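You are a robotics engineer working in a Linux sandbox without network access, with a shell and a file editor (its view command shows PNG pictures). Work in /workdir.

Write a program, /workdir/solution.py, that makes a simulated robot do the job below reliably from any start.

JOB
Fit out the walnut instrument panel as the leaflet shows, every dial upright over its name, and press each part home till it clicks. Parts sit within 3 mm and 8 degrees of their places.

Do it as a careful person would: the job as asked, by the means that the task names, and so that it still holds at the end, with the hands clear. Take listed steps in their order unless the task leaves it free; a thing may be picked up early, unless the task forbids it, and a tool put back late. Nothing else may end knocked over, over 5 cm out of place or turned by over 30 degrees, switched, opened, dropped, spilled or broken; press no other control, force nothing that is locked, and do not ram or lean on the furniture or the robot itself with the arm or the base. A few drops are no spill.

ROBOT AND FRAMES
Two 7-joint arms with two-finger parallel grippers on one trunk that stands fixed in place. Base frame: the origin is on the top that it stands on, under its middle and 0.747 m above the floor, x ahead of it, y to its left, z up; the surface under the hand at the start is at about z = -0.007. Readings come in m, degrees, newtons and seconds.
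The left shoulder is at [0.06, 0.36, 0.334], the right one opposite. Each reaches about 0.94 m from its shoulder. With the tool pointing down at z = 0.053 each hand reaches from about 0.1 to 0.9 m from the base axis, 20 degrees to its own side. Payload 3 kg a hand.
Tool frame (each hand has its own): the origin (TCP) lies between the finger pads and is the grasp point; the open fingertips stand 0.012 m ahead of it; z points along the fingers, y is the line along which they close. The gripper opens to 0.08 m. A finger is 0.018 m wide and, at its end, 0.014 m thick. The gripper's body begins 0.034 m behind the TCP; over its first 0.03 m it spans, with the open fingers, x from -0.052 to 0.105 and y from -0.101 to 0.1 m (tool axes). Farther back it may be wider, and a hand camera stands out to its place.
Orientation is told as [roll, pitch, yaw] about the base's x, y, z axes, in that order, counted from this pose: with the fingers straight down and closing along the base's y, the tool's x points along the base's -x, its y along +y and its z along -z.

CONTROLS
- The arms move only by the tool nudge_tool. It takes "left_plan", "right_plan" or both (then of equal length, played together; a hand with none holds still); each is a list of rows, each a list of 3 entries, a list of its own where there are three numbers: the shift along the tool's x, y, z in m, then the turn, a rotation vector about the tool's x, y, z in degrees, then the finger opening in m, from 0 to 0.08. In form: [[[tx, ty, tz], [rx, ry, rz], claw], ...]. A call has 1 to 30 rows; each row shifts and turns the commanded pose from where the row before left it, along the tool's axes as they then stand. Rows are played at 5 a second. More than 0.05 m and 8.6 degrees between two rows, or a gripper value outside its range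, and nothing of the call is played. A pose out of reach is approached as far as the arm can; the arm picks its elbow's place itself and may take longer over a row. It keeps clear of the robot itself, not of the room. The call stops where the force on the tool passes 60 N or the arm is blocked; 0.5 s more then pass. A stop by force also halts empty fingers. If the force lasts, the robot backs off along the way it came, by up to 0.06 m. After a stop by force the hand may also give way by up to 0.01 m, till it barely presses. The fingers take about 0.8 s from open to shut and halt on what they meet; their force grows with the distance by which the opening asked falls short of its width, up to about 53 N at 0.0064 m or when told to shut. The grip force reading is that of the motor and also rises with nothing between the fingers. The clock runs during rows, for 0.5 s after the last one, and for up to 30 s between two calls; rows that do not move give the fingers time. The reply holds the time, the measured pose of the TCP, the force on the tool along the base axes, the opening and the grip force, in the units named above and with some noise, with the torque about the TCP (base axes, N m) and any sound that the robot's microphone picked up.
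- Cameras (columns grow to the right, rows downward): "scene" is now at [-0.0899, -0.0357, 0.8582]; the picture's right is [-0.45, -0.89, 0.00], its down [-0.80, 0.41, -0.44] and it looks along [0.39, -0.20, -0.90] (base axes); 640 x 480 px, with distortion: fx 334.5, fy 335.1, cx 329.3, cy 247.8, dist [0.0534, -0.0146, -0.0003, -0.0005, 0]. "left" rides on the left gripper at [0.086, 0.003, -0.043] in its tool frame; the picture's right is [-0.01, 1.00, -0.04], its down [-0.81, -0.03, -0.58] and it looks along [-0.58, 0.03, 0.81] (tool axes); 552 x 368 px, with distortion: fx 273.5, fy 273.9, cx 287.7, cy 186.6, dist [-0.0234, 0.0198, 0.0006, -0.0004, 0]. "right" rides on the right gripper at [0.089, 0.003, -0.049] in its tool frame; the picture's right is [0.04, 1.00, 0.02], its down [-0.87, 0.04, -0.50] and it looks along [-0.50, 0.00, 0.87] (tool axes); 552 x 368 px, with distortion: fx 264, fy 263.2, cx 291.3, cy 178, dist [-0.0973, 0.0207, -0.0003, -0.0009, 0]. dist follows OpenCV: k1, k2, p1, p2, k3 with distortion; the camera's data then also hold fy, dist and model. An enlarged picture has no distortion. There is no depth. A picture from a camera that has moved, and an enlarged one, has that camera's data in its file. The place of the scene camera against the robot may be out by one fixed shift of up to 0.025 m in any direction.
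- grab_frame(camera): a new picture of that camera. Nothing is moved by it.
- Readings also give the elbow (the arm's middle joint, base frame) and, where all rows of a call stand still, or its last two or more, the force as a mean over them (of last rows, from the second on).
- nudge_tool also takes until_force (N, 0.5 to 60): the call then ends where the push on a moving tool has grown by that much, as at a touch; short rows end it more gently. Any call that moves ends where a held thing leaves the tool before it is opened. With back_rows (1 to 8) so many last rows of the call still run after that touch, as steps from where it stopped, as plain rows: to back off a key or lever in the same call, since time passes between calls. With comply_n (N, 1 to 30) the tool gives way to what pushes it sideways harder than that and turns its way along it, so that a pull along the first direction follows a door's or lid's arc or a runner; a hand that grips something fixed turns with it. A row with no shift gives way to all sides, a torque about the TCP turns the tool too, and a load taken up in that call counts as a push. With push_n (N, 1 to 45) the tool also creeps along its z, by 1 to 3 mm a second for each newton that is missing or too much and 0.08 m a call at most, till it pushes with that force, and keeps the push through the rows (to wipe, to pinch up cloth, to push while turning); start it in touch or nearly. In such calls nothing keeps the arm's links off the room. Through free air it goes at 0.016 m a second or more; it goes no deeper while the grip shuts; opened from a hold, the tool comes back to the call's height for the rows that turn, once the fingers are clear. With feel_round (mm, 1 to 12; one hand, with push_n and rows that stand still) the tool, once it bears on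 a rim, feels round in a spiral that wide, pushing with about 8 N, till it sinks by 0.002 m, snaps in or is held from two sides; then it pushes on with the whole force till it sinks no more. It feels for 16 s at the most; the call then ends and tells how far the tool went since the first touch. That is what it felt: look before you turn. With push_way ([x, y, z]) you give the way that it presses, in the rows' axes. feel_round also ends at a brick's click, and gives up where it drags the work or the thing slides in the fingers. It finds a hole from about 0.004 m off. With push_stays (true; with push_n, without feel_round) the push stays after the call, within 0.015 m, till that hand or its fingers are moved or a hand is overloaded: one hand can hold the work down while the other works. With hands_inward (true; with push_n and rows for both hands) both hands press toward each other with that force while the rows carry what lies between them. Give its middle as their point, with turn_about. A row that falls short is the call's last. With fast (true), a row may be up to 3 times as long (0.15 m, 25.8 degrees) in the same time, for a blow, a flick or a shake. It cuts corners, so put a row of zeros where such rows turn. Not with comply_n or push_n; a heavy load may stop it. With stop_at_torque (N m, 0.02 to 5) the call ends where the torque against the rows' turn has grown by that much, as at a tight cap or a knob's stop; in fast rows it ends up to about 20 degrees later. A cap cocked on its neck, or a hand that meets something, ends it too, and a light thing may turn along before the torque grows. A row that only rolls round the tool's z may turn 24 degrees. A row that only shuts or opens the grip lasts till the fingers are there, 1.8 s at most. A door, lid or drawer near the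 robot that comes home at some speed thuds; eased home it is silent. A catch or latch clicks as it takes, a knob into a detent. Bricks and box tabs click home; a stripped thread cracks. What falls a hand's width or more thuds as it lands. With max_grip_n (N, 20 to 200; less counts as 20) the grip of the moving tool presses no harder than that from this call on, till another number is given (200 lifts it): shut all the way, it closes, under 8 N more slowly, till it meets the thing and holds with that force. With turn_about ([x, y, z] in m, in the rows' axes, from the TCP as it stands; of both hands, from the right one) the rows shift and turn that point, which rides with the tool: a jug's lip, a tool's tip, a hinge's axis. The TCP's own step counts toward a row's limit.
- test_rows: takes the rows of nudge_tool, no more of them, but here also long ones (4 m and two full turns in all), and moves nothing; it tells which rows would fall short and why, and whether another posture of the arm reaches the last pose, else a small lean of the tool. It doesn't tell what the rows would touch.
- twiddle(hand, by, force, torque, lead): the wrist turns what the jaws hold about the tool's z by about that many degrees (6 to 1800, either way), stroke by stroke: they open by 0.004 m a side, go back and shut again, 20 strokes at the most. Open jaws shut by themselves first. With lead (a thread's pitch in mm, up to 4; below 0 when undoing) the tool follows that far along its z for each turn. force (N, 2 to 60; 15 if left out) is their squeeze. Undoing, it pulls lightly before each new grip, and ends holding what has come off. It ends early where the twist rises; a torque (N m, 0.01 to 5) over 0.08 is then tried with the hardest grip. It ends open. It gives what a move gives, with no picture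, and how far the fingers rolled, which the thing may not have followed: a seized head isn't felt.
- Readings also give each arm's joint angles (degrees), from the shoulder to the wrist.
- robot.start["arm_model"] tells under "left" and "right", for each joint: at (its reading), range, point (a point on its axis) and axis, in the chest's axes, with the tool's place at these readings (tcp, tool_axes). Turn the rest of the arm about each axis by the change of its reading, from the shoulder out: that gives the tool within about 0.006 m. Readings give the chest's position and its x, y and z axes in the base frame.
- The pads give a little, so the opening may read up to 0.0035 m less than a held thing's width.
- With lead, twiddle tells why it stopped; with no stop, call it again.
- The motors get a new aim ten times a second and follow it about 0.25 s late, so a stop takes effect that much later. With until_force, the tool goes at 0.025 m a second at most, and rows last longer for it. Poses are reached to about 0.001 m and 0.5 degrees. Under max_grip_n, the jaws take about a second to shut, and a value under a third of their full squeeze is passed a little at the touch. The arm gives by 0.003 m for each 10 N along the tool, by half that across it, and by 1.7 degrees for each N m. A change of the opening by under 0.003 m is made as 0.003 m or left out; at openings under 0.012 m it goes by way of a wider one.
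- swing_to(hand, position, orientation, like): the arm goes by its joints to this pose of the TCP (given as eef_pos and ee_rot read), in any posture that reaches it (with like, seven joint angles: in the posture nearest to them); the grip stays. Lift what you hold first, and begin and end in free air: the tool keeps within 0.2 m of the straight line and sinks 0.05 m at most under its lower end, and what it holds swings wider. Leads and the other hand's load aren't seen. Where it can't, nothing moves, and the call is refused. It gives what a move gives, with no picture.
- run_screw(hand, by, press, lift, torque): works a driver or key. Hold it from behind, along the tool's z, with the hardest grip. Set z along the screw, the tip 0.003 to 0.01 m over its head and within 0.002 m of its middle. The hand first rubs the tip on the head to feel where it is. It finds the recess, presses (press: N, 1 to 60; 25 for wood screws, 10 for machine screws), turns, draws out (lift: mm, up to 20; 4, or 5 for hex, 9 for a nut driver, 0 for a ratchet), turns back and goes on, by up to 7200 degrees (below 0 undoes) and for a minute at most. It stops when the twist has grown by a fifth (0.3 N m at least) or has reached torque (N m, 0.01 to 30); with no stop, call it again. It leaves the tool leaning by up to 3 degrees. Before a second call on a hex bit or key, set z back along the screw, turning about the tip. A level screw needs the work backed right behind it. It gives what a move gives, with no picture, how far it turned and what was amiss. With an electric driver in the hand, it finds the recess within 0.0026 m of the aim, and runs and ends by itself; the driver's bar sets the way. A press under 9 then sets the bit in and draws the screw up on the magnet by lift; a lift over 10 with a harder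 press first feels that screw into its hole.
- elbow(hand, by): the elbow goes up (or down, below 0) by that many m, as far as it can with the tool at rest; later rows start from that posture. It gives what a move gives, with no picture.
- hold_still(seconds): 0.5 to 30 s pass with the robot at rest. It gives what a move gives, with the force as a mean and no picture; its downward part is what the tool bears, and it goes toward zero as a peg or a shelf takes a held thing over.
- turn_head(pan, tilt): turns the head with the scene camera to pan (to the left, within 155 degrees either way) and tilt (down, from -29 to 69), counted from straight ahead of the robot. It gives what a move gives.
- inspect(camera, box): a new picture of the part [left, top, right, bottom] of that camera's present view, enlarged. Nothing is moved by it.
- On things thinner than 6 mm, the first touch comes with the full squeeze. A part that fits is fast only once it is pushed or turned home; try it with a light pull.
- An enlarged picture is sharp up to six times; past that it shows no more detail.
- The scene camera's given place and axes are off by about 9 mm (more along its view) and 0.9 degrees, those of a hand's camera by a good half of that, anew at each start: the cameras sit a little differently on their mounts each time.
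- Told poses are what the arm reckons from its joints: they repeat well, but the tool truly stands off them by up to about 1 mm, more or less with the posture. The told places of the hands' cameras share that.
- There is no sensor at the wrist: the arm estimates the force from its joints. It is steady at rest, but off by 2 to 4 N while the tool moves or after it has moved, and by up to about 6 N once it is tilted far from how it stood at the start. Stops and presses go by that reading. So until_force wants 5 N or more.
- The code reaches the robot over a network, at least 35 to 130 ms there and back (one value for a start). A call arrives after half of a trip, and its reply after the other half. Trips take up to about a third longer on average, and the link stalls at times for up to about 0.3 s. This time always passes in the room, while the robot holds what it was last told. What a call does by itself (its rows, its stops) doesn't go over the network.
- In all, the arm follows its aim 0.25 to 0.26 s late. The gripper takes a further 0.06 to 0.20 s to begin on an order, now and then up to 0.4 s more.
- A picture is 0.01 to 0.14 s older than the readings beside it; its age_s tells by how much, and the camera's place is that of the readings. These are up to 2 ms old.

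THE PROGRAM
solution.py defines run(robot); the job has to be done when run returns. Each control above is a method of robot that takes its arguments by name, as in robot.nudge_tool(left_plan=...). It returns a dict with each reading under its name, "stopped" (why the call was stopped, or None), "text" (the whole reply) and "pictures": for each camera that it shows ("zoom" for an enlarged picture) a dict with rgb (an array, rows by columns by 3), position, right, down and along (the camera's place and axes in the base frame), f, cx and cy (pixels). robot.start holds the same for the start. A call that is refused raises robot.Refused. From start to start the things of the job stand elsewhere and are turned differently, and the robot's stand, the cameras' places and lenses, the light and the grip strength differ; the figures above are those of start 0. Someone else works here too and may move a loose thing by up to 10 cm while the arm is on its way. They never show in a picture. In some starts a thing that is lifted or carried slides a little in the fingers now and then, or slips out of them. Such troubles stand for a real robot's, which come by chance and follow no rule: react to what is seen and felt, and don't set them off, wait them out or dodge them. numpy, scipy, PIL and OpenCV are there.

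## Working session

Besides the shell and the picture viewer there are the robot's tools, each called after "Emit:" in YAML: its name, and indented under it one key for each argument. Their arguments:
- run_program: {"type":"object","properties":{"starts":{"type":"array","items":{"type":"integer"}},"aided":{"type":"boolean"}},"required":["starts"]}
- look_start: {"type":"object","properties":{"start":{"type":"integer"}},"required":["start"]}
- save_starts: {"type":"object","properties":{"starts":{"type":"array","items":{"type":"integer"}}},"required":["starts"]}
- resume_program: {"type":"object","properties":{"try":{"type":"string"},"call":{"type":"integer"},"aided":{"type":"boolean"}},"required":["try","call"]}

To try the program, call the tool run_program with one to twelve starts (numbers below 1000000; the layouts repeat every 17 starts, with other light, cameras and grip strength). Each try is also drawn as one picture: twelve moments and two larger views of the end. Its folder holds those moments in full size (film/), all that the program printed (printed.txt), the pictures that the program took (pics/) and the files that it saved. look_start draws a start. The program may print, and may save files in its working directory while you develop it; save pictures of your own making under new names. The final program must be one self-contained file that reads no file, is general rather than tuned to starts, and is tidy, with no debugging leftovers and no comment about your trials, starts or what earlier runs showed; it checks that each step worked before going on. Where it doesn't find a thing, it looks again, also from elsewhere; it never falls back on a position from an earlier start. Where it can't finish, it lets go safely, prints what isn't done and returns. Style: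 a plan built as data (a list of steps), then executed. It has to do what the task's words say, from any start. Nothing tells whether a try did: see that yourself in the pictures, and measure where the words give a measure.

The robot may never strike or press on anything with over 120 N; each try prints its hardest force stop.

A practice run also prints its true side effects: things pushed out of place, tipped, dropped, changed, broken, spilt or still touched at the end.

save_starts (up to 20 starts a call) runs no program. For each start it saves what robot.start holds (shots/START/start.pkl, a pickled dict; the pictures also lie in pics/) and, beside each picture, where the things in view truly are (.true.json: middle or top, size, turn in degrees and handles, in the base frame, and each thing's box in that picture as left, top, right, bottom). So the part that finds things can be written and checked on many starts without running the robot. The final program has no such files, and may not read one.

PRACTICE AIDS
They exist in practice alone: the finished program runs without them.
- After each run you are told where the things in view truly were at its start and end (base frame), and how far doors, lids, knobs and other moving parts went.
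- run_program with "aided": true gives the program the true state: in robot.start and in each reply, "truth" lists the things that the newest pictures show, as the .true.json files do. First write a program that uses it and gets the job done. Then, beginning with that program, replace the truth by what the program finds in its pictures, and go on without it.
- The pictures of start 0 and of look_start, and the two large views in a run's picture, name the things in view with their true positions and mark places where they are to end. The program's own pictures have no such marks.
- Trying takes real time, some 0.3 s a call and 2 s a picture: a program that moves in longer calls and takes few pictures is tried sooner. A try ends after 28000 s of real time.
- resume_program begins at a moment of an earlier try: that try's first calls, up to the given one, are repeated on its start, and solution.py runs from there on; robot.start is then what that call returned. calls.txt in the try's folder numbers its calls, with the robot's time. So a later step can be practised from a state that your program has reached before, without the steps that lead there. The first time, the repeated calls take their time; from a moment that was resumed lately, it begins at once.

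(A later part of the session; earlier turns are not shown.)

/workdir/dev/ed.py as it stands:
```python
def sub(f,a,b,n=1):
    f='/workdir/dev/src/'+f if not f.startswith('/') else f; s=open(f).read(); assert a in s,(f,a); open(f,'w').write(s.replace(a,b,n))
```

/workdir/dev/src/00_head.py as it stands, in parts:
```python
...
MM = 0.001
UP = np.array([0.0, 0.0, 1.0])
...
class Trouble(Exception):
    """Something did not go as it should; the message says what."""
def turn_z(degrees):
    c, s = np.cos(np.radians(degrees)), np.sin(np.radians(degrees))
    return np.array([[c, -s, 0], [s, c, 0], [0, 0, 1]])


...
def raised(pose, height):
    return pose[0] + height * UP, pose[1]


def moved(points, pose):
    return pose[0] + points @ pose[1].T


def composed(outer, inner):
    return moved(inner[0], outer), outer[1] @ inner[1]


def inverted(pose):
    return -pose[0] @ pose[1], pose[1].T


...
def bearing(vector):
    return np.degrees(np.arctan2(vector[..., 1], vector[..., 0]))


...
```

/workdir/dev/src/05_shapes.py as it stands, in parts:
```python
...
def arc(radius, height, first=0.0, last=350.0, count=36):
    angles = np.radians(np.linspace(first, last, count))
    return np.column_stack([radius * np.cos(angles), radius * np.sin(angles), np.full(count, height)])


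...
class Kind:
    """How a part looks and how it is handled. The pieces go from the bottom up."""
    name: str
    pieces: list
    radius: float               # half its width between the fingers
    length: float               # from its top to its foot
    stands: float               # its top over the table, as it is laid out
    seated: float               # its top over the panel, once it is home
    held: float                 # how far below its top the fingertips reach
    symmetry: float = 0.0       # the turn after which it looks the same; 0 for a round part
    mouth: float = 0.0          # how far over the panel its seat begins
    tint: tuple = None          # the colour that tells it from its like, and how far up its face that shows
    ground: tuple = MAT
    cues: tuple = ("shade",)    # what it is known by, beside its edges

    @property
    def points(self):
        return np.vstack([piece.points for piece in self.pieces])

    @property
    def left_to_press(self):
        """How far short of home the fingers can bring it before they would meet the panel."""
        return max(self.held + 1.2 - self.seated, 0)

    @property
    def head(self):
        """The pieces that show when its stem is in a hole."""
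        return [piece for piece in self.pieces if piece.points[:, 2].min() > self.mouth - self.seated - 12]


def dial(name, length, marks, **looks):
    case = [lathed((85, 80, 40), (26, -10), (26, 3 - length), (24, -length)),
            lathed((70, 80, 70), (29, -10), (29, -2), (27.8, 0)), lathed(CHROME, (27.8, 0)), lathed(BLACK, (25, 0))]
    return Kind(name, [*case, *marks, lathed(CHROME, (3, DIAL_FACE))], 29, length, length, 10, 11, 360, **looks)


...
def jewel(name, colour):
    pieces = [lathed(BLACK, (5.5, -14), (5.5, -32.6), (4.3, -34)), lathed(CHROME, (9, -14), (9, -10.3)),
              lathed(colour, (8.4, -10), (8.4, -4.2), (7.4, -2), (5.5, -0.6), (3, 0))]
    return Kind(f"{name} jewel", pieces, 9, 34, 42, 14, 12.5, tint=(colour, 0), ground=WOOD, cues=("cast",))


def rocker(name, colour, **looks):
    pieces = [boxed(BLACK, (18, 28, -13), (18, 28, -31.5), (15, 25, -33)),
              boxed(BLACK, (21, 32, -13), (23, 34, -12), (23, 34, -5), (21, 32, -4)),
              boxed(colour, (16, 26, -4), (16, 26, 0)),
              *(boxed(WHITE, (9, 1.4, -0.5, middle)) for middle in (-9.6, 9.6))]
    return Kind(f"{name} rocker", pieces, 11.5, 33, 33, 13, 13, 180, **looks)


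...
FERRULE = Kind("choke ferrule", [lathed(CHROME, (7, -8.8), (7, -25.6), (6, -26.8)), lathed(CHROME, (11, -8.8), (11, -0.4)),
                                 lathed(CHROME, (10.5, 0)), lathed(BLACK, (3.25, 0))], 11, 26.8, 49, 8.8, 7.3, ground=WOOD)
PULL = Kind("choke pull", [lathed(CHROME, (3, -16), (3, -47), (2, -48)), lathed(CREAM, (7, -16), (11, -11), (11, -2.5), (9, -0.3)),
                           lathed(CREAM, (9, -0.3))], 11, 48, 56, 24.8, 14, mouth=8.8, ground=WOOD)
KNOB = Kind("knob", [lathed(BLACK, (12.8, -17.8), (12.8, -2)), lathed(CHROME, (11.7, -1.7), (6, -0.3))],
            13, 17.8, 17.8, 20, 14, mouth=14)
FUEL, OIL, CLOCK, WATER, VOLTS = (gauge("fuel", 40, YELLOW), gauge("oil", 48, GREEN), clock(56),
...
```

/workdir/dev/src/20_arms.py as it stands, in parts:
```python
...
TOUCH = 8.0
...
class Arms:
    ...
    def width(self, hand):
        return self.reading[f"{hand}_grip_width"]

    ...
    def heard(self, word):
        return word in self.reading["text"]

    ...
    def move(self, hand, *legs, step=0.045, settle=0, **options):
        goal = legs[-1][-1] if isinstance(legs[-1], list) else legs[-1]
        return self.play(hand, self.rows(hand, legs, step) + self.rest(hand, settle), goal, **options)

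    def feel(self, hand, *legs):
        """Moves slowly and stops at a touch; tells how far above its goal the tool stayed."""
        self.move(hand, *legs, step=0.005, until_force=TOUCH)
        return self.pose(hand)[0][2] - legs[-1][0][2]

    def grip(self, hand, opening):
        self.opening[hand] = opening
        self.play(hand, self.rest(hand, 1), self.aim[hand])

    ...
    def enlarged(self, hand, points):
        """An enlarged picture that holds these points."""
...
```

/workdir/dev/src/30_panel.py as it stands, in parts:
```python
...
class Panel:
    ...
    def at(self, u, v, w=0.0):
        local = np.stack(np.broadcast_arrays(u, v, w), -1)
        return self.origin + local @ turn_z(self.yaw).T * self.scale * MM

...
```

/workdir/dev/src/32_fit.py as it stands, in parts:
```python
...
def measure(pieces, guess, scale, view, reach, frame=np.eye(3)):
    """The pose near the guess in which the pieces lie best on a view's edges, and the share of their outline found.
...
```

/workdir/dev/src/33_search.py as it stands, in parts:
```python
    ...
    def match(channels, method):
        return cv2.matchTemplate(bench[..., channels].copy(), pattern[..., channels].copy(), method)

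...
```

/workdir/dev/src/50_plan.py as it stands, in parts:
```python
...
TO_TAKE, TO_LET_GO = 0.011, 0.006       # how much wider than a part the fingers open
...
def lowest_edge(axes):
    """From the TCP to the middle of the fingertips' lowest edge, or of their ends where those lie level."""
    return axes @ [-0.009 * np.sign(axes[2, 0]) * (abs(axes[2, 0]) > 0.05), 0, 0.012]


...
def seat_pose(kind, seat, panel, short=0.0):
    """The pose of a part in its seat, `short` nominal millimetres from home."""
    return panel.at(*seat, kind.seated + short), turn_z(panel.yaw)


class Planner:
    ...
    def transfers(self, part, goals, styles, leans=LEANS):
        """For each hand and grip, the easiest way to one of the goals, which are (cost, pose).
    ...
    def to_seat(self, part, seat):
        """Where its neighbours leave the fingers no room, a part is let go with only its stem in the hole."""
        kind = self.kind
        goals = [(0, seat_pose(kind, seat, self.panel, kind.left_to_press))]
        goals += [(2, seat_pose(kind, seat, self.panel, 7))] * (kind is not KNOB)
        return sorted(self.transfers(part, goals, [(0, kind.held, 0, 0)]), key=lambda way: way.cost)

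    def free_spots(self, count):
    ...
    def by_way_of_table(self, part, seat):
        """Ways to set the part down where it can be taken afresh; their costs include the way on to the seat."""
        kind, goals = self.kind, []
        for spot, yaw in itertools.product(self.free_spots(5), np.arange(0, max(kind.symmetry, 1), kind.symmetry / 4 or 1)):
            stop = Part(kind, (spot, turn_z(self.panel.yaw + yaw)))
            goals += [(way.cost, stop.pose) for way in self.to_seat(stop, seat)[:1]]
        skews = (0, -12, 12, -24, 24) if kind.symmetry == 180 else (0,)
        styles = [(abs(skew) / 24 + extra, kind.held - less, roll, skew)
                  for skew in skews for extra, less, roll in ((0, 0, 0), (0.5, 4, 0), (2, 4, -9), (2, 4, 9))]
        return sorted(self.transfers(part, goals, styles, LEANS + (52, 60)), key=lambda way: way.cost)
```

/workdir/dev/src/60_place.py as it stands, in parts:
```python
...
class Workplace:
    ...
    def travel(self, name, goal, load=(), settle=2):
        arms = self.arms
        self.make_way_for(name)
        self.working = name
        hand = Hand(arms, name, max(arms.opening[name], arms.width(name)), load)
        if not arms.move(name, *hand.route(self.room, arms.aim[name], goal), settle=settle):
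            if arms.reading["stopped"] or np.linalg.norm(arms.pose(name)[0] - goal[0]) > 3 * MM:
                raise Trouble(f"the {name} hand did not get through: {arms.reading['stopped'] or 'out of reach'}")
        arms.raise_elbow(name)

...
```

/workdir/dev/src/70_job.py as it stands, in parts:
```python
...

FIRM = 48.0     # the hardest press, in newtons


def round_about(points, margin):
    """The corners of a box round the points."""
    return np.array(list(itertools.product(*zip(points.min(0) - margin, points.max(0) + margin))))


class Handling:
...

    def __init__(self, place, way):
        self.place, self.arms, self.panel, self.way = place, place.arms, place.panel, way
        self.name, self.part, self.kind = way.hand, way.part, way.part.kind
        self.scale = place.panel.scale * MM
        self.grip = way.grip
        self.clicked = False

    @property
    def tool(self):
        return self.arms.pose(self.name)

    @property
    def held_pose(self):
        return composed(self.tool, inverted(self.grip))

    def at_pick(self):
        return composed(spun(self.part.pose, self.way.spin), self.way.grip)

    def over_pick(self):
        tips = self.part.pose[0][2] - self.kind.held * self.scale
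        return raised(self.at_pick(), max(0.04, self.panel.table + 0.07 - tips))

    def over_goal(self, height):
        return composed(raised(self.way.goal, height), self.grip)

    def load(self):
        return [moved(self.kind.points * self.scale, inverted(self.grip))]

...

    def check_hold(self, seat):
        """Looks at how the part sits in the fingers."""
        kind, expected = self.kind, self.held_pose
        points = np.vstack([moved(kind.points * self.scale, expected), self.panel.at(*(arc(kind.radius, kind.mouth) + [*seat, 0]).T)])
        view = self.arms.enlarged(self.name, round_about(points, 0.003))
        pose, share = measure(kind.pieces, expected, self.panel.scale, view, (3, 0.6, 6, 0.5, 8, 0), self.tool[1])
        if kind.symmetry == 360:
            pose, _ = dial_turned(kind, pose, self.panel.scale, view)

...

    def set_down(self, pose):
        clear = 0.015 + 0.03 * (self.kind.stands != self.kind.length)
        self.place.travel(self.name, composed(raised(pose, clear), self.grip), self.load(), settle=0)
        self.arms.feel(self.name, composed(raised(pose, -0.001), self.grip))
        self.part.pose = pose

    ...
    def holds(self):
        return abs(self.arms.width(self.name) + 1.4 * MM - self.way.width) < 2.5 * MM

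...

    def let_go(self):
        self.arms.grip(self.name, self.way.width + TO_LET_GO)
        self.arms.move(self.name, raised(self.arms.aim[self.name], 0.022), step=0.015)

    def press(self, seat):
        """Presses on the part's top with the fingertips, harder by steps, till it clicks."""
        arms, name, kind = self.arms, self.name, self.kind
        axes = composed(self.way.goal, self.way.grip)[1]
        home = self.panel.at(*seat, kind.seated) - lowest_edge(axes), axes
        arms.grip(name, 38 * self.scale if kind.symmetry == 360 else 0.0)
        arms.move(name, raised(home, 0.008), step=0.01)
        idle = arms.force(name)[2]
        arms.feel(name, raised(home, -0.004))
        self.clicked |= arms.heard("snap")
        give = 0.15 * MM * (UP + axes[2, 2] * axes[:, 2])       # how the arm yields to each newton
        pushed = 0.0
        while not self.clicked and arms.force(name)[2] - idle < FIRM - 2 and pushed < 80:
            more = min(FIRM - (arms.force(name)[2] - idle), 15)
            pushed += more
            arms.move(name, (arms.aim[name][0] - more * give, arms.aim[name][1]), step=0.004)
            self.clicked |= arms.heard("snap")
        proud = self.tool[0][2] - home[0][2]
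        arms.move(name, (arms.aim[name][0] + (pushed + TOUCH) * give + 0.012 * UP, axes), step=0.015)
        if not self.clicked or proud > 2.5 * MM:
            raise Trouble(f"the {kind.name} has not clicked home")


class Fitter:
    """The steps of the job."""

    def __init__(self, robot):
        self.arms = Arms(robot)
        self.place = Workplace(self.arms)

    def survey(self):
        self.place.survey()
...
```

```bash
cd /workdir && cat > dev/sum.py <<'E'
import sys,re,glob
# compact summary of a run's log
for d in sys.argv[1:] or [sorted(glob.glob('runs/*'))[-1]]:
    d=d if d.startswith('runs') else glob.glob('runs/%03d_*'%int(d.split(':')[0])+(('start'+d.split(':')[1]) if ':' in d else ''))[0]
    print('#',d); stage=''; out=''
    for l in open(d+'/log.txt'):
        l=l.rstrip()
        if l.startswith('=='): print(out); out=re.sub(r' width.*','',l[3:])
        elif re.match(r'  \w',l): stage=l.strip()
        elif 'measure' in l and 'measure press' not in l: out+='\n     '+l.strip()[8:].replace('-0.0','0').replace('0.0 ','0 ').replace(' 0.0',' 0')
        elif 'dial turn' in l: out+=' |'+l.strip()[9:].replace('agreement','ag')
        elif l.startswith('!!') or 'test_rows' in l or 'looked' in l or 'note' in l: out+='\n  '+l.strip()
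        elif 'heard' in l or ('stopped' in l and stage!='press') or 'reach' in l: out+='\n     *'+stage+' '+re.sub(r"\{'until_force': 8.0\}|stopped in row",'',l.strip())[:170]
    print(out)
E
python3 dev/sum.py
```

```text
# runs/023_start2

fuel gauge (-152, 46) left direct cost 1.9 grip [45 23 0] spin 0 from [317 434 34]
     take [0.3 -0.1 0] [0 0 0] share 0.81 TRUE fuel gauge d[1 -1 1] yaw -60.0/-60 tilt 0 | 0.5 ag 0.58
     check_hold [0 -0.2 -0.3] [0 -0.8 0] share 0.82 TRUE fuel gauge d[-0 -0 1] yaw -87.0/-87 tilt 1 | -0.0 ag 0.56
     *press 169.1 l n3 [337.8 160.7 86.7] [-42 23 0] e[0.6 -0.3 3.5] F[-4 2 22] w35.9/0   {'heard': 'snap'}
  !! TROUBLE no hand can bring the oil gauge to its seat
clock (0, 46) right direct cost 3.3 grip [45 35 0] spin 0 from [216 291 49]
     take [-0.2 -0.1 0] [0 0 0] share 0.91 TRUE dash clock d[0 0 -0] yaw -72.0/-72 tilt 0 | 0.0 ag 0.76
     check_hold [-0.1 -0.1 0] [0 -1.4 0] share 0.74 TRUE dash clock d[-0 -0 0] yaw -87.0/-87 tilt 0 | -0.0 ag 0.76
     *press 207.9 r n4 [346.2 17.4 87.7] [-42 35 -0] e[-0.0 0.5 4.7] F[1 -2 1] w35.1/0   4 (right hand): TOUCH {'heard': 'snap'}
water gauge (76, 46) left direct cost 0.4 grip [15 0 0] spin 0 from [462 321 38]
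     take [0.1 0 0] [0 0 0] share 00 TRUE water gauge d[18 93 0] yaw -99.0/-99 tilt 0 | 145.0 ag 0.11
  !! TROUBLE the water gauge is not where it was
  looked round [462 321 38] [('volts gauge', '[340 331 45]'), ('water gauge', '[480 414 38]'), ('choke ferrule', '[535 417 43]'), ('choke pull', '[536 379 49]')] missing []
water gauge (76, 46) left direct cost 2.4 grip [120 8 0] spin 0 from [480 414 38]
     take [0.5 -0.1 0] [0 0 0] share 0.86 TRUE water gauge d[1 0 0] yaw -99.0/-99 tilt 0 | -0.0 ag 0.68
     check_hold [-0.8 0 2.2] [0 0.1 0] share 0.77 TRUE water gauge d[0 0 1] yaw -86.0/-88 tilt 0 | 1.5 ag 0.65
     *check_hold 253.3 l n9 [349.8 -55.3 78.3] [32 8 0] e[0.1 -0.9 1.2] F[-0 -1 0] w52.8/41   9 (left hand): TOUCH
     *press 263.3 l n3 [344.6 -58.1 85.3] [33 8 0] e[0.3 0.7 4.0] F[-8 8 29] w35.9/0   {'heard': 'snap'}
volts gauge (152, 46) left direct cost 2.1 grip [30 23 0] spin 0 from [340 331 45]
     take [0.6 0.3 0] [0 0 0] share 0.85 TRUE volt gauge d[-0 -0 1] yaw -87.0/-86 tilt 0 | -0.0 ag 0.62
     n17 [353.8 112.8 142.3] [-64 23 0] e[0.4 237.7 8.3] F[0 -0 -1] w0.0/27  stopped in row 8 (left hand): the held thing left the tool; the commanded pose is now the measured one
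     LE the left hand did not get through: stopped in row 8 (left hand): the held thing left the tool; the commanded pose is now the measured one
volts gauge (152, 46) left direct cost 1.8 grip [30 23 0] spin 0 from [340 331 45]
     take [0.2 0 0] [0 0 0] share 00 TRUE oil gauge d[-136 31 -3] yaw -64.0/-86 tilt 0 | -10.0 ag 0.20
  !! TROUBLE the volts gauge is not where it was
  looked round [340 331 45] [('oil gauge', '[203 362 42]')] missing ['volts gauge']
  !! TROUBLE no hand can bring the volts gauge to its seat
oil gauge (-76, 46) right direct cost 6.2 grip [45 45 0] spin 0 from [203 362 42]
     take [0.4 -0.2 0] [0 0 0] share 0.74 TRUE oil gauge d[0 0 0] yaw -64.0/-64 tilt 0 | -0.0 ag 0.49
     n18 [203.8 361.0 167.1] [-19 45 -0] e[-139.4 273.7 37.7] F[-0 -2 3] w0.0/32  stopped in row 4 (right hand): the held thing left the tool; the commanded pose is now the measured one
     LE the right hand did not get through: stopped in row 4 (right hand): the held thing left the tool; the commanded pose is now the measured one
oil gauge (-76, 46) right direct cost 6.1 grip [45 45 0] spin 0 from [204 362 42]
     take [-1.5 -0.3 0] [0 0 0] share 09 TRUE oil gauge d[-3 -19 0] yaw -66.0/-64 tilt 0 | -76.5 ag 0.12
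  !! TROUBLE the oil gauge is not where it was
  looked round [204 362 42] [('oil gauge', '[198 343 42]')] missing ['volts gauge']
oil gauge (-76, 46) right direct cost 3.7 grip [-150 -22 0] spin 0 from [198 343 42]
     take [0.1 0.6 0] [0 0 0] share 0.76 TRUE oil gauge d[1 -1 0] yaw -66.0/-66 tilt 0 | 0.0 ag 0.49
     check_hold [0.3 -0.3 -0.8] [-0.1 0 0] share 0.73 TRUE oil gauge d[-0 -1 -1] yaw -87.0/-87 tilt 0 | -4.0 ag 0.39
     *press 386.0 r n3 [341.7 90.5 86.7] [122 -22 0] e[0.2 -1.2 3.4] F[-3 -12 31] w35.9/0   {'heard': 'snap'}
  !! TROUBLE no hand can bring the volts gauge to its seat
green jewel (-190, -8) right direct cost 3.4 grip [0 30 0] spin 120 from [320 -364 36]
     take [0.4 0.3 0] [0 0 0] share 0.88 TRUE green warning jewel d[0 -0 -0] yaw -143.0/-87 tilt 0
     check_hold [0 -0.2 -0.2] [0 0 0] share 0.96 TRUE green warning jewel d[1 -0 0] yaw -157.0/18 tilt 0
     *press 411.7 r n4 [286.6 190.8 90.8] [17 30 -0] e[0.4 0.4 4.1] F[0 -2 3] w0.0/31   4 (right hand): TOUCH {'heard': 'snap'}
red jewel (-114, -8) right direct cost 3.1 grip [0 16 0] spin 120 from [362 -327 36]
     take [0.5 0.2 0] [0 0 0] share 0.84 TRUE red warning jewel d[-0 -1 -0] yaw 54.0/-87 tilt 0
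     check_hold [0 -0.2 -0.6] [0 0.3 0] share 0.82 TRUE red warning jewel d[1 -0 -0] yaw 23.0/3 tilt 0
     *press 436.4 r n4 [286.3 120.4 90.2] [3 16 -0] e[0.4 0.4 4.4] F[-0 0 2] w0.0/32   4 (right hand): TOUCH {'heard': 'snap'}
blue jewel (-38, -8) right direct cost 1.5 grip [0 8 0] spin 60 from [366 -285 36]
     take [0.9 -0.3 0] [0 0 0] share 0.86 TRUE blue warning jewel d[-0 -0 -0] yaw 19.0/-87 tilt 0
     check_hold [0.7 -0.1 -0.5] [0 0.7 0] share 0.66 TRUE blue warning jewel d[0 -0 -1] yaw 49.0/3 tilt 0
     *check_hold 453.2 r n6 [294.5 50.1 94.7] [3 8 -0] e[0.2 0.6 16.9] F[0 -2 0] w14.8/41   4 (right hand): TOUCH
  !! TROUBLE the blue jewel does not go into its seat
     *set_down 461.0 r n11 [367.2 -284.1 38.3] [-27 8 0] e[0.2 0.6 1.2] F[2 -2 2] w14.8/41   11 (right hand): TOUCH
blue jewel (-38, -8) right direct cost 1.3 grip [0 8 0] spin 0 from [367 -285 36]
     take [-0.1 0.5 0] [0 0 0] share 0.83 TRUE blue warning jewel d[-0 0 -0] yaw 19.0/-27 tilt 0
     check_hold [-0.2 -0.1 0.6] [0 0.4 0] share 0.71 TRUE blue warning jewel d[0 -0 0] yaw 48.0/2 tilt 1
     *press 483.3 r n4 [288.2 49.8 89.6] [3 8 -0] e[0.8 0.7 4.7] F[1 -1 1] w0.0/32   4 (right hand): TOUCH {'heard': 'snap'}
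yellow jewel (38, -8) left direct cost 1.0 grip [0 0 0] spin 0 from [330 -281 36]
     take [0.5 0 0] [0 0 0] share 0.66 TRUE yellow warning jewel d[-0 -0 -0] yaw -29.0/-87 tilt 0
     check_hold [0.1 0.1 0.1] [0 0.2 0] share 0.80 TRUE yellow warning jewel d[-0 -0 1] yaw -123.0/-177 tilt 0
     *press 514.9 l n4 [298.4 -21.5 88.4] [-177 0 0] e[0.4 -0.3 4.6] F[-0 0 -2] w0.0/32   4 (left hand): TOUCH {'heard': 'snap'}
orange jewel (114, -8) right direct cost 1.3 grip [0 16 0] spin 75 from [357 -368 36]
     take [1.3 -0.1 0] [0 0 0] share 0.85 TRUE orange warning jewel d[-0 0 -0] yaw -35.0/-87 tilt 0
     check_hold [0.2 -0.2 -0.3] [0 0.1 0] share 0.80 TRUE orange warning jewel d[1 -1 -0] yaw -4.0/18 tilt 0
     *check_hold 538.7 r n6 [301.5 -92.2 78.7] [18 16 -0] e[0.3 -0.2 0.8] F[0 -1 4] w14.8/41   6 (right hand): TOUCH
     *press 544.6 r n4 [296.4 -93.4 90.0] [18 16 -0] e[0.1 0.2 4.2] F[1 -0 2] w0.0/32   4 (right hand): TOUCH {'heard': 'snap'}
green jewel (190, -8) left direct cost 1.2 grip [0 -8 0] spin 45 from [325 -322 36]
     take [0.8 0 0] [0 0 0] share 0.71 TRUE green warning jewel d[-1 0 -0] yaw -152.0/-87 tilt 0
     check_hold [-0.2 -0.1 0.4] [0 -1.1 0] share 0.78 TRUE green warning jewel d[-1 0 0] yaw -152.0/-42 tilt 0
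     *check_hold 572.5 l n6 [305.1 -162.8 77.6] [-42 -8 -0] e[0.4 -0.2 0.7] F[-0 -2 1] w15.1/41   6 (left hand): TOUCH
     *press 580.8 l n3 [309.6 -167.8 88.7] [-42 -8 -0] e[-0.6 0.8 3.4] F[-5 4 20] w0.0/32   {'heard': 'snap'}
black rocker (-114, -53) right direct cost 2.1 grip [90 23 0] spin 0 from [422 -362 28]
     take [0.5 -0.1 0] [0 0 0.2] share 0.78 TRUE black dash rocker d[-0 0 0] yaw -61.0/-61 tilt 0
     check_hold [0.3 -0.2 -0.4] [0 0.2 0] share 0.71 TRUE black dash rocker d[0 -0 -0] yaw -87.0/-87 tilt 0
     *press 614.4 r n3 [245.8 118.3 89.3] [3 23 0] e[0.4 -0.3 3.0] F[-0 -3 8] w0.0/28   {'heard': 'snap'}
red rocker (-57, -53) right direct cost 2.3 grip [90 0 0] spin 180 from [430 -292 28]
     take [0.6 -0.5 0] [0 0 0.8] share 0.86 TRUE red dash rocker d[0 -0 0] yaw -107.0/73 tilt 0
     check_hold [0.5 -0.2 -0.7] [0 -0.2 0] share 0.82 TRUE red dash rocker d[1 -0 -0] yaw -87.0/-87 tilt 0
     *check_hold 634.2 r n6 [251.5 66.1 91.4] [3 -0 0] e[-0.1 0.9 15.6] F[-0 -0 3] w20.5/40   4 (right hand): TOUCH
  !! TROUBLE the red rocker does not go into its seat
red rocker (-57, -53) right direct cost 2.2 grip [90 0 0] spin 0 from [431 -293 28]
     take [-0.4 -0.5 0] [0 0 -0.2] share 0.87 TRUE red dash rocker d[-1 0 0] yaw -107.0/-107 tilt 0
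     check_hold [1.0 -0.1 3.8] [0 -0.8 0] share 0.81 TRUE red dash rocker d[0 -1 -0] yaw -87.0/-87 tilt 1
     *check_hold 660.5 r n6 [252.5 65.6 79.1] [3 0 0] e[0.6 0.4 4.0] F[0 -1 4] w20.3/41   6 (right hand): TOUCH
     *press 666.7 r n4 [251.4 65.1 87.0] [3 0 0] e[-0.5 -0.1 4.2] F[2 0 0] w0.0/30   4 (right hand): TOUCH {'heard': 'snap'}
black rocker (57, -53) right direct cost 0.3 grip [90 0 0] spin 0 from [431 -242 28]
     take [0.8 -0.1 0] [0 0 -0.3] share 0.75 TRUE black dash rocker d[-0 -0 0] yaw -91.0/-91 tilt 0
     check_hold [0 -0.3 -0.2] [0 0.2 0] share 0.51 TRUE black dash rocker d[-1 -1 0] yaw -87.0/-87 tilt 1
     *check_hold 684.4 r n6 [256.5 -40.6 92.1] [3 0 -0] e[0.3 0.4 16.3] F[-1 -1 -1] w20.5/41   4 (right hand): TOUCH
  !! TROUBLE the black rocker does not go into its seat
     *set_down 690.9 r n5 [430.2 -242.1 29.3] [-1 -0 0] e[-0.3 -0.5 2.8] F[-0 -1 0] w20.5/41   5 (right hand): TOUCH
black rocker (57, -53) right direct cost 0.3 grip [90 0 0] spin 0 from [431 -242 28]
     take [-0.3 -0.4 0] [0 0 -0.2] share 0.75 TRUE black dash rocker d[-0 0 0] yaw -91.0/-91 tilt 0
     check_hold [0.1 0 -0.3] [0 0.4 0] share 0.57 TRUE black dash rocker d[-0 -0 0] yaw -88.0/-87 tilt 1
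     *press 714.7 r n3 [257.6 -40.4 86.9] [3 -0 0] e[-0.1 -0.3 3.4] F[-0 -8 25] w0.0/28   {'heard': 'snap'}
black rocker (114, -53) right RELAY cost 3.8 grip [0 -15 0] spin 0 from [522 -253 28]
     take [0.3 -0.2 0] [0 0 1.0] share 0.57 TRUE black dash rocker d[-0 -0 0] yaw -118.0/62 tilt 0
     *set_down 731.9 r n5 [450.1 -400.5 28.4] [93 -15 0] e[0.1 -1.1 0.9] F[1 -1 2] w30.7/41   5 (right hand): TOUCH
black rocker (114, -53) right direct cost 1.2 grip [90 0 0] spin 180 from [450 -400 28]
     take [0.4 -0.6 0] [0 0 0] share 0.75 TRUE black dash rocker d[-0 -0 0] yaw -87.0/93 tilt 0
     check_hold [-0.3 -0.2 -0.2] [0 -0.2 0] share 0.57 TRUE black dash rocker d[-0 -0 1] yaw -87.0/-87 tilt 0
     *check_hold 751.0 r n6 [260.0 -93.9 92.7] [3 0 0] e[0.2 0.1 16.1] F[-1 -0 1] w20.5/41   4 (right hand): TOUCH
  !! TROUBLE the black rocker does not go into its seat
black rocker (114, -53) right direct cost 0.8 grip [90 0 0] spin 0 from [450 -401 28]
     take [0.9 -0.3 0] [0 0 0.5] share 0.76 TRUE black dash rocker d[-0 -0 0] yaw -87.0/-87 tilt 0
     check_hold [0 -0.1 -0.8] [0 -0.2 0] share 0.57 TRUE black dash rocker d[-0 0 -0] yaw -87.0/-87 tilt 0
     *check_hold 772.9 r n6 [260.0 -94.1 91.1] [3 -0 0] e[0.1 -0.1 15.5] F[-0 0 0] w20.5/41   4 (right hand): TOUCH
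  !! TROUBLE the black rocker does not go into its seat
black rocker (114, -53) right direct cost 0.8 grip [90 0 0] spin 0 from [451 -401 28]
     take [-0.5 -0.9 0] [0 0 0] share 0.75 TRUE black dash rocker d[-1 -0 0] yaw -87.0/-87 tilt 0
     check_hold [0.2 -0.1 -0.8] [0 -0.2 0] share 0.61 TRUE black dash rocker d[0 0 0] yaw -88.0/-88 tilt 1
     *press 801.7 r n4 [259.5 -94.2 87.9] [3 0 -0] e[-0.0 -0.2 5.1] F[-0 2 2] w0.0/27   4 (right hand): TOUCH {'heard': 'snap'}
choke ferrule (0, -53) left direct cost 1.2 grip [0 8 0] spin 0 from [535 417 43]
     take [0.5 -0.1 0] [0 0 0] share 0.89 TRUE cream choke pull d[1 -37 6] yaw 19.0/-87 tilt 0
     check_hold [0.1 0.1 -0.6] [0 -0.3 0] share 0.78 TRUE black dash rocker d[2 -53 -32] yaw -87.0/-87 tilt 0
     *check_hold 827.8 l n6 [254.7 12.2 79.0] [-87 8 -0] e[0.2 0.1 1.0] F[2 -0 0] w19.2/41   6 (left hand): TOUCH
     *press 836.6 l n3 [254.7 19.3 84.1] [-87 8 0] e[0.4 -0.0 3.1] F[-4 9 32] w0.0/30   {'heard': 'snap'}
choke pull (0, -53) left direct cost 0.8 grip [0 8 0] spin 0 from [536 379 49]
     take [0.7 -0.2 0] [0 0 0] share 0.59 TRUE cream choke pull d[0 0 -0] yaw 19.0/-87 tilt 0
     check_hold [1.2 -0.2 -0.5] [0 0.3 0] share 0.84 TRUE cream choke pull d[-0 -1 -1] yaw 19.0/-88 tilt 0
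  !! TROUBLE the choke pull has not clicked home
knob (-174, -53) right direct cost 2.0 grip [0 16 0] spin 150 from [529 -352 14]
     take [0.4 -0.1 0] [0 0 0] share 0.69 TRUE green warning jewel d[-224 189 62] yaw -153.0/-87 tilt 0
     check_hold [0.4 -0.1 -0.4] [0 -0.1 0] share 0.75 TRUE green warning jewel d[41 17 -34] yaw -157.0/63 tilt 0
     *check_hold 890.7 r n5 [247.0 175.1 83.5] [63 16 -0] e[0.1 0.8 1.7] F[-1 0 1] w22.6/41   5 (right hand): TOUCH
     *press 901.6 r n3 [243.9 168.8 96.4] [63 15 0] e[0.2 0.2 3.4] F[-4 -11 38] w0.0/32   {'heard': 'snap'}
knob (174, -53) right direct cost 2.1 grip [0 16 0] spin 135 from [511 -296 14]
     take [-0.1 0.3 0] [0 0 0] share 0.77 TRUE green warning jewel d[-206 133 62] yaw -153.0/-87 tilt 0
     check_hold [-0.4 0 -0.2] [0 1.1 0] share 0.52 TRUE green warning jewel d[41 -14 -35] yaw -153.0/32 tilt 0
     *check_hold 920.2 r n5 [263.0 -149.2 84.7] [33 16 -0] e[0.2 0.3 1.6] F[2 -0 2] w22.6/41   5 (right hand): TOUCH
     *press 929.8 r n3 [257.8 -152.7 96.3] [33 16 0] e[0.4 0.1 3.4] F[-6 -6 40] w0.0/32   {'heard': 'snap'}
```

View /workdir/runs/023_start2/film.png

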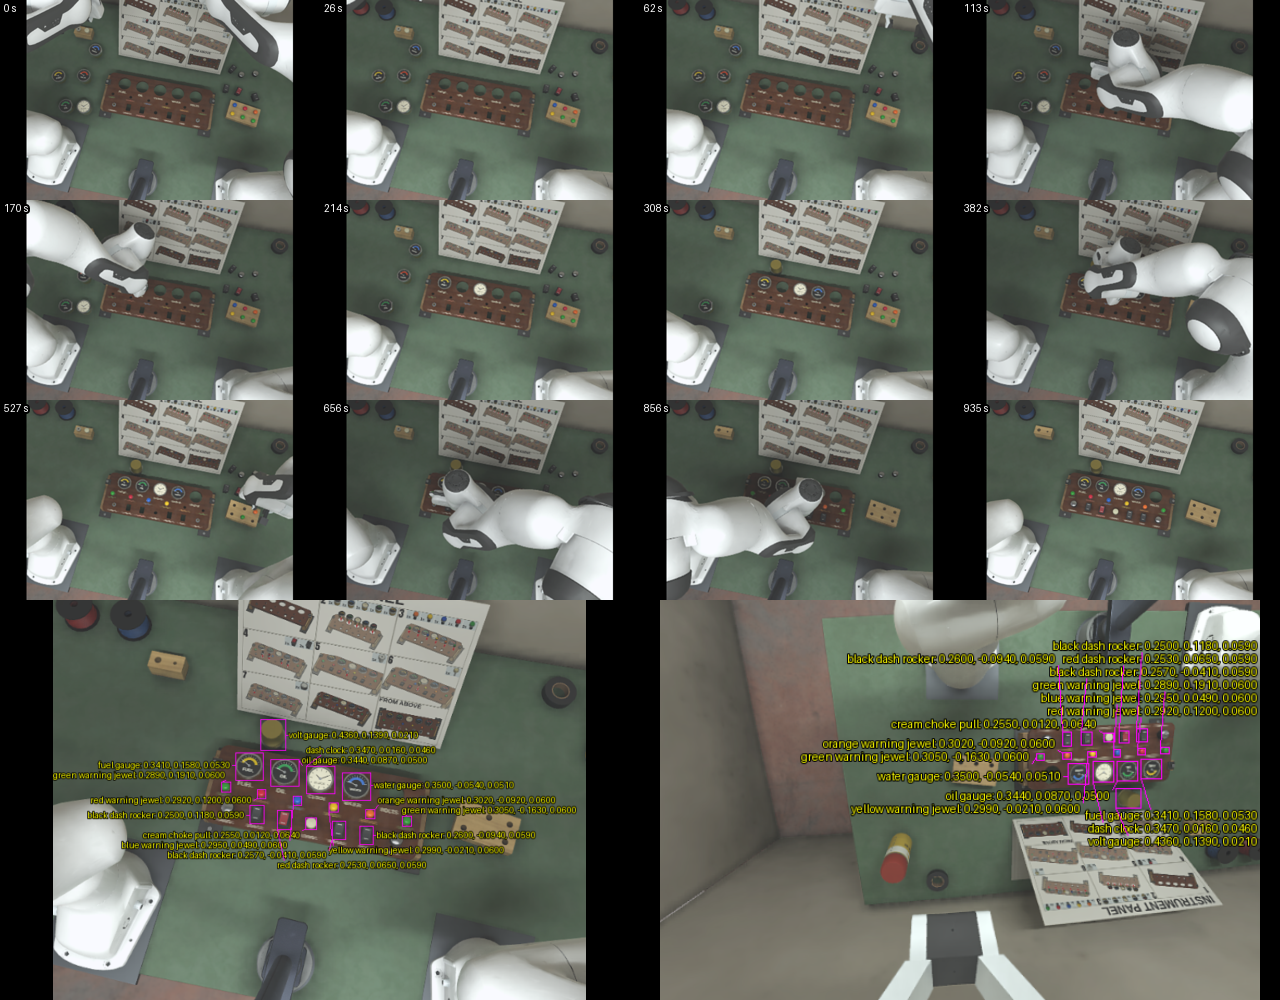

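```bash
cd /workdir; L=runs/023_start2/log.txt; awk '/== choke pull/{p=1} /== knob/{p=0} p' $L | cut -c1-130 | sed -n '6,40p'; grep -B3 "does not go into" $L | cut -c1-110; awk '/== knob/{p=1} p' $L | cut -c1-130 | sed -n '10,26p'
```

```text
   846.0 l n1 [536.4 378.6 49.2] [-87 8 -0] e[-0.3 -0.3 0.1] F[-0 -1 -1] w19.2/41   
  insert
   850.5 l n19 [253.6 11.7 134.1] [-88 8 0] e[-0.9 -0.1 0.4] F[-1 -0 0] w19.2/41   
  check_hold
   measure check_hold [1.2 -0.2 -0.5] [0.0 0.3 0.0] share 0.84 TRUE cream choke pull d[-0 -1 -1] yaw 19.0/-88 tilt 0
   852.0 l n3 [254.0 12.1 124.0] [-87 8 0] e[-0.5 0.3 0.3] F[-2 -1 -1] w19.2/40   
   852.8 l n1 [254.8 12.1 118.0] [-88 8 0] e[0.3 0.3 -0.7] F[-0 -2 -1] w19.2/40   
   855.2 l n9 [254.7 11.5 86.7] [-87 8 0] e[0.2 -0.3 0.8] F[-1 -0 -0] w19.2/42 {'until_force': 8.0}  
  let_go
   856.3 l n1 [254.8 11.5 86.7] [-87 8 0] e[0.2 -0.2 0.4] F[-1 -0 -0] w26.3/0   
   857.5 l n3 [254.3 11.9 107.8] [-87 8 0] e[-0.4 0.3 -0.7] F[-1 -0 -2] w26.3/0   
  press
   858.8 l n1 [254.3 11.8 107.8] [-87 8 0] e[-0.2 0.1 -0.4] F[-1 -0 -2] w0.0/30   
   859.8 l n2 [254.0 19.5 106.8] [-88 8 0] e[-0.1 0.1 -0.2] F[-0 0 -1] w0.0/30   
   861.3 l n4 [253.9 19.4 99.3] [-88 8 0] e[-0.2 0.0 4.3] F[-1 1 1] w0.0/30 {'until_force': 8.0} stopped in row 4 (left hand): TOU
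   862.5 l n3 [254.6 18.3 99.2] [-88 8 0] e[0.7 -1.4 4.4] F[-5 9 28] w0.0/30   
   863.8 l n3 [254.6 18.1 98.9] [-88 7 0] e[0.0 -0.5 4.2] F[-6 10 37] w0.0/30   
   864.8 l n2 [254.6 18.2 98.8] [-88 7 0] e[0.0 -0.1 2.9] F[-7 10 46] w0.0/30   
   866.0 l n3 [254.5 18.8 113.6] [-87 8 -0] e[-0.1 1.5 -10.0] F[1 -0 -1] w0.0/30   
!! TROUBLE the choke pull has not clicked home
   871.5 l n20 [305.9 427.6 701.3] [-0 18 0] e[-4.1 -2.4 1.3] F[-2 -1 -1] w0.0/30   
   450.9 r n2 [294.2 49.1 104.3] [3 8 0] e[-0.1 -0.4 -0.1] F[0 -0 1] w14.8/41   
   451.7 r n1 [294.5 49.2 99.7] [3 8 -0] e[0.2 -0.3 0.3] F[1 -0 1] w14.8/42   
   453.2 r n6 [294.5 50.1 94.7] [3 8 -0] e[0.2 0.6 16.9] F[0 -2 0] w14.8/41 {'until_force': 8.0} stopped in ro
!! TROUBLE the blue jewel does not go into its seat
--
   631.9 r n2 [250.8 64.7 100.8] [3 -0 0] e[-0.8 -0.5 -0.5] F[-0 0 2] w20.5/41   
   632.7 r n1 [252.0 65.1 96.3] [3 0 -0] e[0.4 -0.1 0.0] F[0 -1 2] w20.5/41   
   634.2 r n6 [251.5 66.1 91.4] [3 -0 0] e[-0.1 0.9 15.6] F[-0 -0 3] w20.5/40 {'until_force': 8.0} stopped in 
!! TROUBLE the red rocker does not go into its seat
--
   682.1 r n3 [256.2 -41.2 101.2] [3 0 -0] e[0.0 -0.2 -0.1] F[1 -0 2] w20.5/41   
   683.0 r n1 [256.1 -40.5 96.8] [3 0 -0] e[-0.1 0.5 0.5] F[0 -1 0] w20.5/40   
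   684.4 r n6 [256.5 -40.6 92.1] [3 0 -0] e[0.3 0.4 16.3] F[-1 -1 -1] w20.5/41 {'until_force': 8.0} stopped in
!! TROUBLE the black rocker does not go into its seat
--
   748.8 r n2 [259.8 -94.3 101.9] [3 -0 0] e[-0.0 -0.3 -0.2] F[-1 0 3] w20.5/41   
   749.6 r n1 [259.8 -93.7 97.8] [3 0 0] e[-0.0 0.3 0.7] F[-0 2 0] w20.5/41   
   751.0 r n6 [260.0 -93.9 92.7] [3 0 0] e[0.2 0.1 16.1] F[-1 -0 1] w20.5/41 {'until_force': 8.0} stopped in r
!! TROUBLE the black rocker does not go into its seat
--
   770.7 r n2 [259.7 -93.6 100.8] [3 0 -0] e[-0.2 0.4 -0.3] F[0 1 2] w20.5/41   
   771.5 r n1 [259.1 -94.7 96.1] [3 -0 0] e[-0.8 -0.7 0.0] F[-1 -2 1] w20.5/41   
   772.9 r n6 [260.0 -94.1 91.1] [3 -0 0] e[0.1 -0.1 15.5] F[-0 0 0] w20.5/41 {'until_force': 8.0} stopped in 
!! TROUBLE the black rocker does not go into its seat
   measure check_hold [0.4 -0.1 -0.4] [-0.0 -0.1 -0.0] share 0.75 TRUE green warning jewel d[41 17 -34] yaw -157.0/63 tilt 0
   887.9 r n2 [248.1 174.6 100.7] [63 16 0] e[1.2 0.3 -0.1] F[-1 1 2] w22.6/41   
   888.8 r n1 [246.7 173.8 95.7] [62 16 0] e[-0.2 -0.5 -0.1] F[-1 1 2] w22.6/41   
   890.7 r n5 [247.0 175.1 83.5] [63 16 -0] e[0.1 0.8 1.7] F[-1 0 1] w22.6/41 {'until_force': 8.0} stopped in row 5 (right hand): 
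  let_go
   891.8 r n1 [247.0 175.1 83.4] [63 16 -0] e[0.0 0.0 -0.1] F[-1 1 0] w29.6/0   
   893.0 r n3 [246.9 175.0 105.0] [63 16 -0] e[-0.1 -0.1 -0.4] F[-1 -1 1] w29.6/0   
  press
   894.2 r n1 [246.9 175.0 105.1] [63 16 -0] e[-0.0 -0.0 -0.1] F[-1 -1 1] w0.0/32   
   895.3 r n2 [244.0 168.9 103.8] [63 16 0] e[-0.3 -0.4 0.4] F[0 -0 1] w0.0/32   
   896.7 r n4 [244.1 169.0 97.8] [63 16 0] e[-0.2 -0.3 6.4] F[-0 -0 1] w0.0/32 {'until_force': 8.0} stopped in row 4 (right hand):
   897.9 r n3 [244.1 169.0 97.7] [63 16 0] e[0.3 0.5 4.2] F[-2 -5 11] w0.0/32   
   899.1 r n3 [244.0 169.0 97.5] [63 16 0] e[0.2 0.5 4.1] F[-2 -7 22] w0.0/31   
   900.4 r n3 [244.0 169.1 97.3] [63 16 0] e[0.3 0.6 4.1] F[-4 -12 32] w0.0/32   
   901.6 r n3 [243.9 168.8 96.4] [63 15 0] e[0.2 0.2 3.4] F[-4 -11 38] w0.0/32   {'heard': 'snap'}
   903.0 r n4 [243.6 169.8 111.3] [63 17 0] e[-1.5 -1.4 -16.7] F[-1 0 2] w0.0/32   
== knob (174, -53) right direct cost 2.1 grip [0 16 0] spin 135 from [511 -296 14] width 23.9
```

```bash
cd /workdir && python3 - <<'E'
exec(open('dev/ed.py').read())
sub('05_shapes.py','''    held: float                 # how far below its top the fingertips reach''','''    holds: tuple                # how far below its top the fingertips may reach, the surest hold first''')
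sub('05_shapes.py','''    @property
    def left_to_press(self):
        """How far short of home the fingers can bring it before they would meet the panel."""
        return max(self.held + 1.2 - self.seated, 0)
''','''    @property
    def stem(self):
        """How far it goes into its seat."""
        return self.length + self.mouth - self.seated
''')
sub('05_shapes.py','29, length, length, 10, 11, 360','29, length, length, 10, (21, 12), 360')
sub('05_shapes.py','9, 34, 42, 14, 12.5,','9, 34, 42, 14, (12.5,),')
sub('05_shapes.py','11.5, 33, 33, 13, 13, 180','11.5, 33, 33, 13, (20, 13), 180')
sub('05_shapes.py','49, 8.8, 7.3,','49, 8.8, (7.3,),')
sub('05_shapes.py','24.8, 14, mouth','24.8, (14.3,), mouth')
sub('05_shapes.py','13, 17.8, 17.8, 20, 14, mouth=14','13, 17.8, 17.8, 21, (15.5,), mouth=14')
sub('50_plan.py','''        """Where its neighbours leave the fingers no room, a part is let go with only its stem in the hole."""
        kind = self.kind
        goals = [(0, seat_pose(kind, seat, self.panel, kind.left_to_press))]
        goals += [(2, seat_pose(kind, seat, self.panel, 7))] * (kind is not KNOB)
        return sorted(self.transfers(part, goals, [(0, kind.held, 0, 0)]), key=lambda way: way.cost)
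''','''        """A part is let go before the fingers meet the panel, or earlier still where its neighbours leave no room."""
        kind, ways = self.kind, []
        for rank, depth in enumerate(kind.holds):
            short = max(depth + 1.2 - kind.seated, 0)
            goals = [(more / 3, seat_pose(kind, seat, self.panel, short + more)) for more in (0, 6) if short + more < kind.stem - 7]
            ways += self.transfers(part, goals, [(2 * rank, depth, 0, 0)])
        return sorted(ways, key=lambda way: way.cost)
''')
sub('50_plan.py','''        styles = [(abs(skew) / 24 + extra, kind.held - less, roll, skew)
                  for skew in skews for extra, less, roll in ((0, 0, 0), (0.5, 4, 0), (2, 4, -9), (2, 4, 9))]''',
'''        holds = [(rank, depth, 0) for rank, depth in enumerate(kind.holds)]
        holds += [(1.5 + abs(roll) / 6, kind.holds[-1] - 4, roll) for roll in (0, -9, 9)]
        styles = [(abs(skew) / 24 + extra, depth, roll, skew) for skew in skews for extra, depth, roll in holds]''')
sub('20_arms.py','''    def feel(self, hand, *legs):
        """Moves slowly and stops at a touch; tells how far above its goal the tool stayed."""
        self.move(hand, *legs, step=0.005, until_force=TOUCH)''','''    def feel(self, hand, *legs, force=TOUCH):
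        """Moves slowly and stops at a touch; tells how far above its goal the tool stayed."""
        self.move(hand, *legs, step=0.005, until_force=force)''')
sub('60_place.py','''arms.aim[name], goal), settle=settle):''','''arms.aim[name], goal), step=0.025 if load else 0.045, settle=settle):''')
sub('70_job.py','''        tips = self.part.pose[0][2] - self.kind.held * self.scale
        return raised(self.at_pick(), max(0.04, self.panel.table + 0.07 - tips))''','''        position, axes = self.at_pick()
        tips = max(self.part.pose[0][2] + 0.025, self.panel.table + 0.07)
        return raised((position, axes), tips - (position + lowest_edge(axes))[2])''')
s=open('dev/src/70_job.py').read()
a=s.index('    def check_hold'); b=s.index('    def set_down')
s=s[:a]+'''    def check_hold(self):
        """Looks at how the part sits in the fingers, and goes by that from here on."""
        kind, expected = self.kind, self.held_pose
        view = self.arms.enlarged(self.name, round_about(moved(kind.points * self.scale, expected), 0.005))
        frame = turn_z(bearing(self.tool[1][:, 1]) - 90)
        pose, share = measure(kind.pieces, expected, self.panel.scale, view, (3, 1.5, 8, 0.5, 8, 0), frame)
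        if share > 0.4:
            self.grip = composed(inverted(pose), self.tool)

    def insert(self, seat):
        """Lowers the part into its seat; where it lands on the rim, it is tried again a little to each side."""
        arms, name, kind = self.arms, self.name, self.kind
        depth = self.panel.at(*seat, kind.mouth + kind.length)[2] - self.way.goal[0][2]
        self.place.travel(name, self.over_goal(depth + 0.018), self.load())
        self.check_hold()
        position, axes = self.over_goal(0)
        for aside in (np.zeros(3), *arc(1.5 * MM, 0, 0, 300, 6), *arc(2.7 * MM, 0, 30, 330, 6)):
            arms.move(name, raised((position + aside, axes), depth + 0.004), step=0.01)
            arms.feel(name, raised((position + aside, axes), depth + 0.001), (position + aside, axes))
            self.clicked |= arms.heard("snap")
            for force in (14, 20):
                if self.tool[0][2] - position[2] > depth - 0.006:
                    arms.feel(name, (np.r_[self.tool[0][:2], position[2]], axes), force=force)
                    self.clicked |= arms.heard("snap")
            if self.tool[0][2] - position[2] < depth - 0.005:
                return
            arms.move(name, raised(self.tool, 0.003), step=0.01)
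        raise Trouble(f"the {kind.name} does not go into its seat")

'''+s[b:]
a=s.index('    def let_go'); b=s.index('class Fitter')
s=s[:a]+'''    def let_go(self):
        """Opens the fingers and lifts them clear of the part's top."""
        arms, name = self.arms, self.name
        depth = (self.held_pose[0] - self.tool[0] - lowest_edge(self.tool[1]))[2]
        arms.grip(name, self.way.width + TO_LET_GO)
        arms.move(name, raised(arms.aim[name], depth + 0.006), step=0.015)

    def press(self, seat):
        """Presses straight down on the part's top with the fingertips, harder by steps, till it clicks."""
        arms, name, kind = self.arms, self.name, self.kind
        axes = composed(self.way.goal, self.way.grip)[1]
        home = self.panel.at(*seat, kind.seated) - lowest_edge(axes), axes
        arms.grip(name, 38 * self.scale if kind.symmetry == 360 else 0.0)
        arms.move(name, raised(home, self.tool[0][2] - home[0][2]), step=0.01)
        idle = arms.force(name)
        arms.feel(name, raised(home, -0.004))
        self.clicked |= arms.heard("snap")
        pushed = np.zeros(3)
        for _ in range(8):
            if self.clicked or arms.heard("60 N"):
                break
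            force = arms.force(name) - idle
            more = np.r_[force[:2], -min(FIRM - force[2], 15)] * GIVE
            pushed += more
            arms.move(name, (arms.aim[name][0] + more, arms.aim[name][1]), step=0.004)
            self.clicked |= arms.heard("snap")
        proud = self.tool[0][2] - home[0][2]
        arms.move(name, (arms.aim[name][0] - pushed + 0.014 * UP, arms.aim[name][1]), step=0.015)
        if not self.clicked or proud > 2.5 * MM:
            raise Trouble(f"the {kind.name} has not clicked home")


'''+s[b:]
s=s.replace('''FIRM = 48.0     # the hardest press, in newtons
''','''FIRM = 52.0                                 # the hardest press, in newtons
GIVE = np.array([0.2, 0.2, 0.28]) * MM      # how far the arm yields to each newton
''')
open('dev/src/70_job.py','w').write(s)
# more compact summary
open('dev/sum.py','w').write('''import sys,re,glob
# one line per transfer: take offset/share, hold offset/tilt/share, touches in insertion, press
for a in sys.argv[1:] or [sorted(glob.glob('runs/*'))[-1][5:8]]:
  for d in sorted(glob.glob('runs/%03d_start'%int(a.split(':')[0])+(a.split(':')[1] if ':' in a else '*'))):
    print('#',d); stage=''; out=''
    for l in open(d+'/log.txt'):
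        l=l.rstrip(); n=lambda k: re.findall(r'\\[([^\\]]*)\\]',l)[k].split()
        if l.startswith('=='):
            print(out); m=re.match(r'== (.*) \\((-?\\d+),.*\\) (\\w)\\w+ (\\w+) cost (\\S+) grip \\[(\\S+) (\\S+) (\\S+)\\]',l)
            out='%s %s %s%s c%s g%s/%s'%(m[1].replace(' gauge','').replace('choke ',''),m[2],m[3].upper(),'' if m[4]=='direct' else ' '+m[4],m[5],m[6],m[7])+('' if float(m[8])==0 else '/'+m[8])
        elif re.match(r'  \\w',l): stage=l.strip()
        elif 'measure' in l:
            s=re.search(r'share (\\S+)',l)[1]; v=list(map(float,n(0))); r=list(map(float,n(1)))
            big=max(map(abs,v))>1.2 or max(map(abs,r))>2
            out+=' %s%s'%(l.split()[1][:1],s[1:])+(' %s%s'%(v,r) if big else '').replace(', ',' ').replace('-0.0','0').replace('0.0','0')
        elif 'dial turn' in l:
            t,g=l.split()[2],l.split()[4]
            if abs(float(t))>2 or float(g)<.4: out+=' dial %s/%s'%(t,g)
        elif l.startswith('!!') or 'test_rows' in l or 'note' in l: out+='\\n   '+l.strip().replace('; the commanded pose is now the measured one','').replace('TROUBLE ','')[:200]
        elif 'looked' in l: out+=' looked, missing'+l.split('missing')[1]
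        elif l.startswith('adjust'): out='cal '+' '.join(l.split()[2:11])
        elif re.match(r'   \\d',l):
            if 'snap' in l: out+=' SNAP@%s(%s)'%(stage[:1],' '.join(n(-1)))
            elif 'TOUCH' in l and stage!='press': out+=' !%s%s'%(stage[:1],n(2)[2])
            elif ('stopped' in l or 'reach' in l or 'heard' in l): out+='\\n   *'+stage+' '+l.strip()[:150]
    print(out)
''')
E
dev/build.sh dev/log.py
```

```text
(no output)
```

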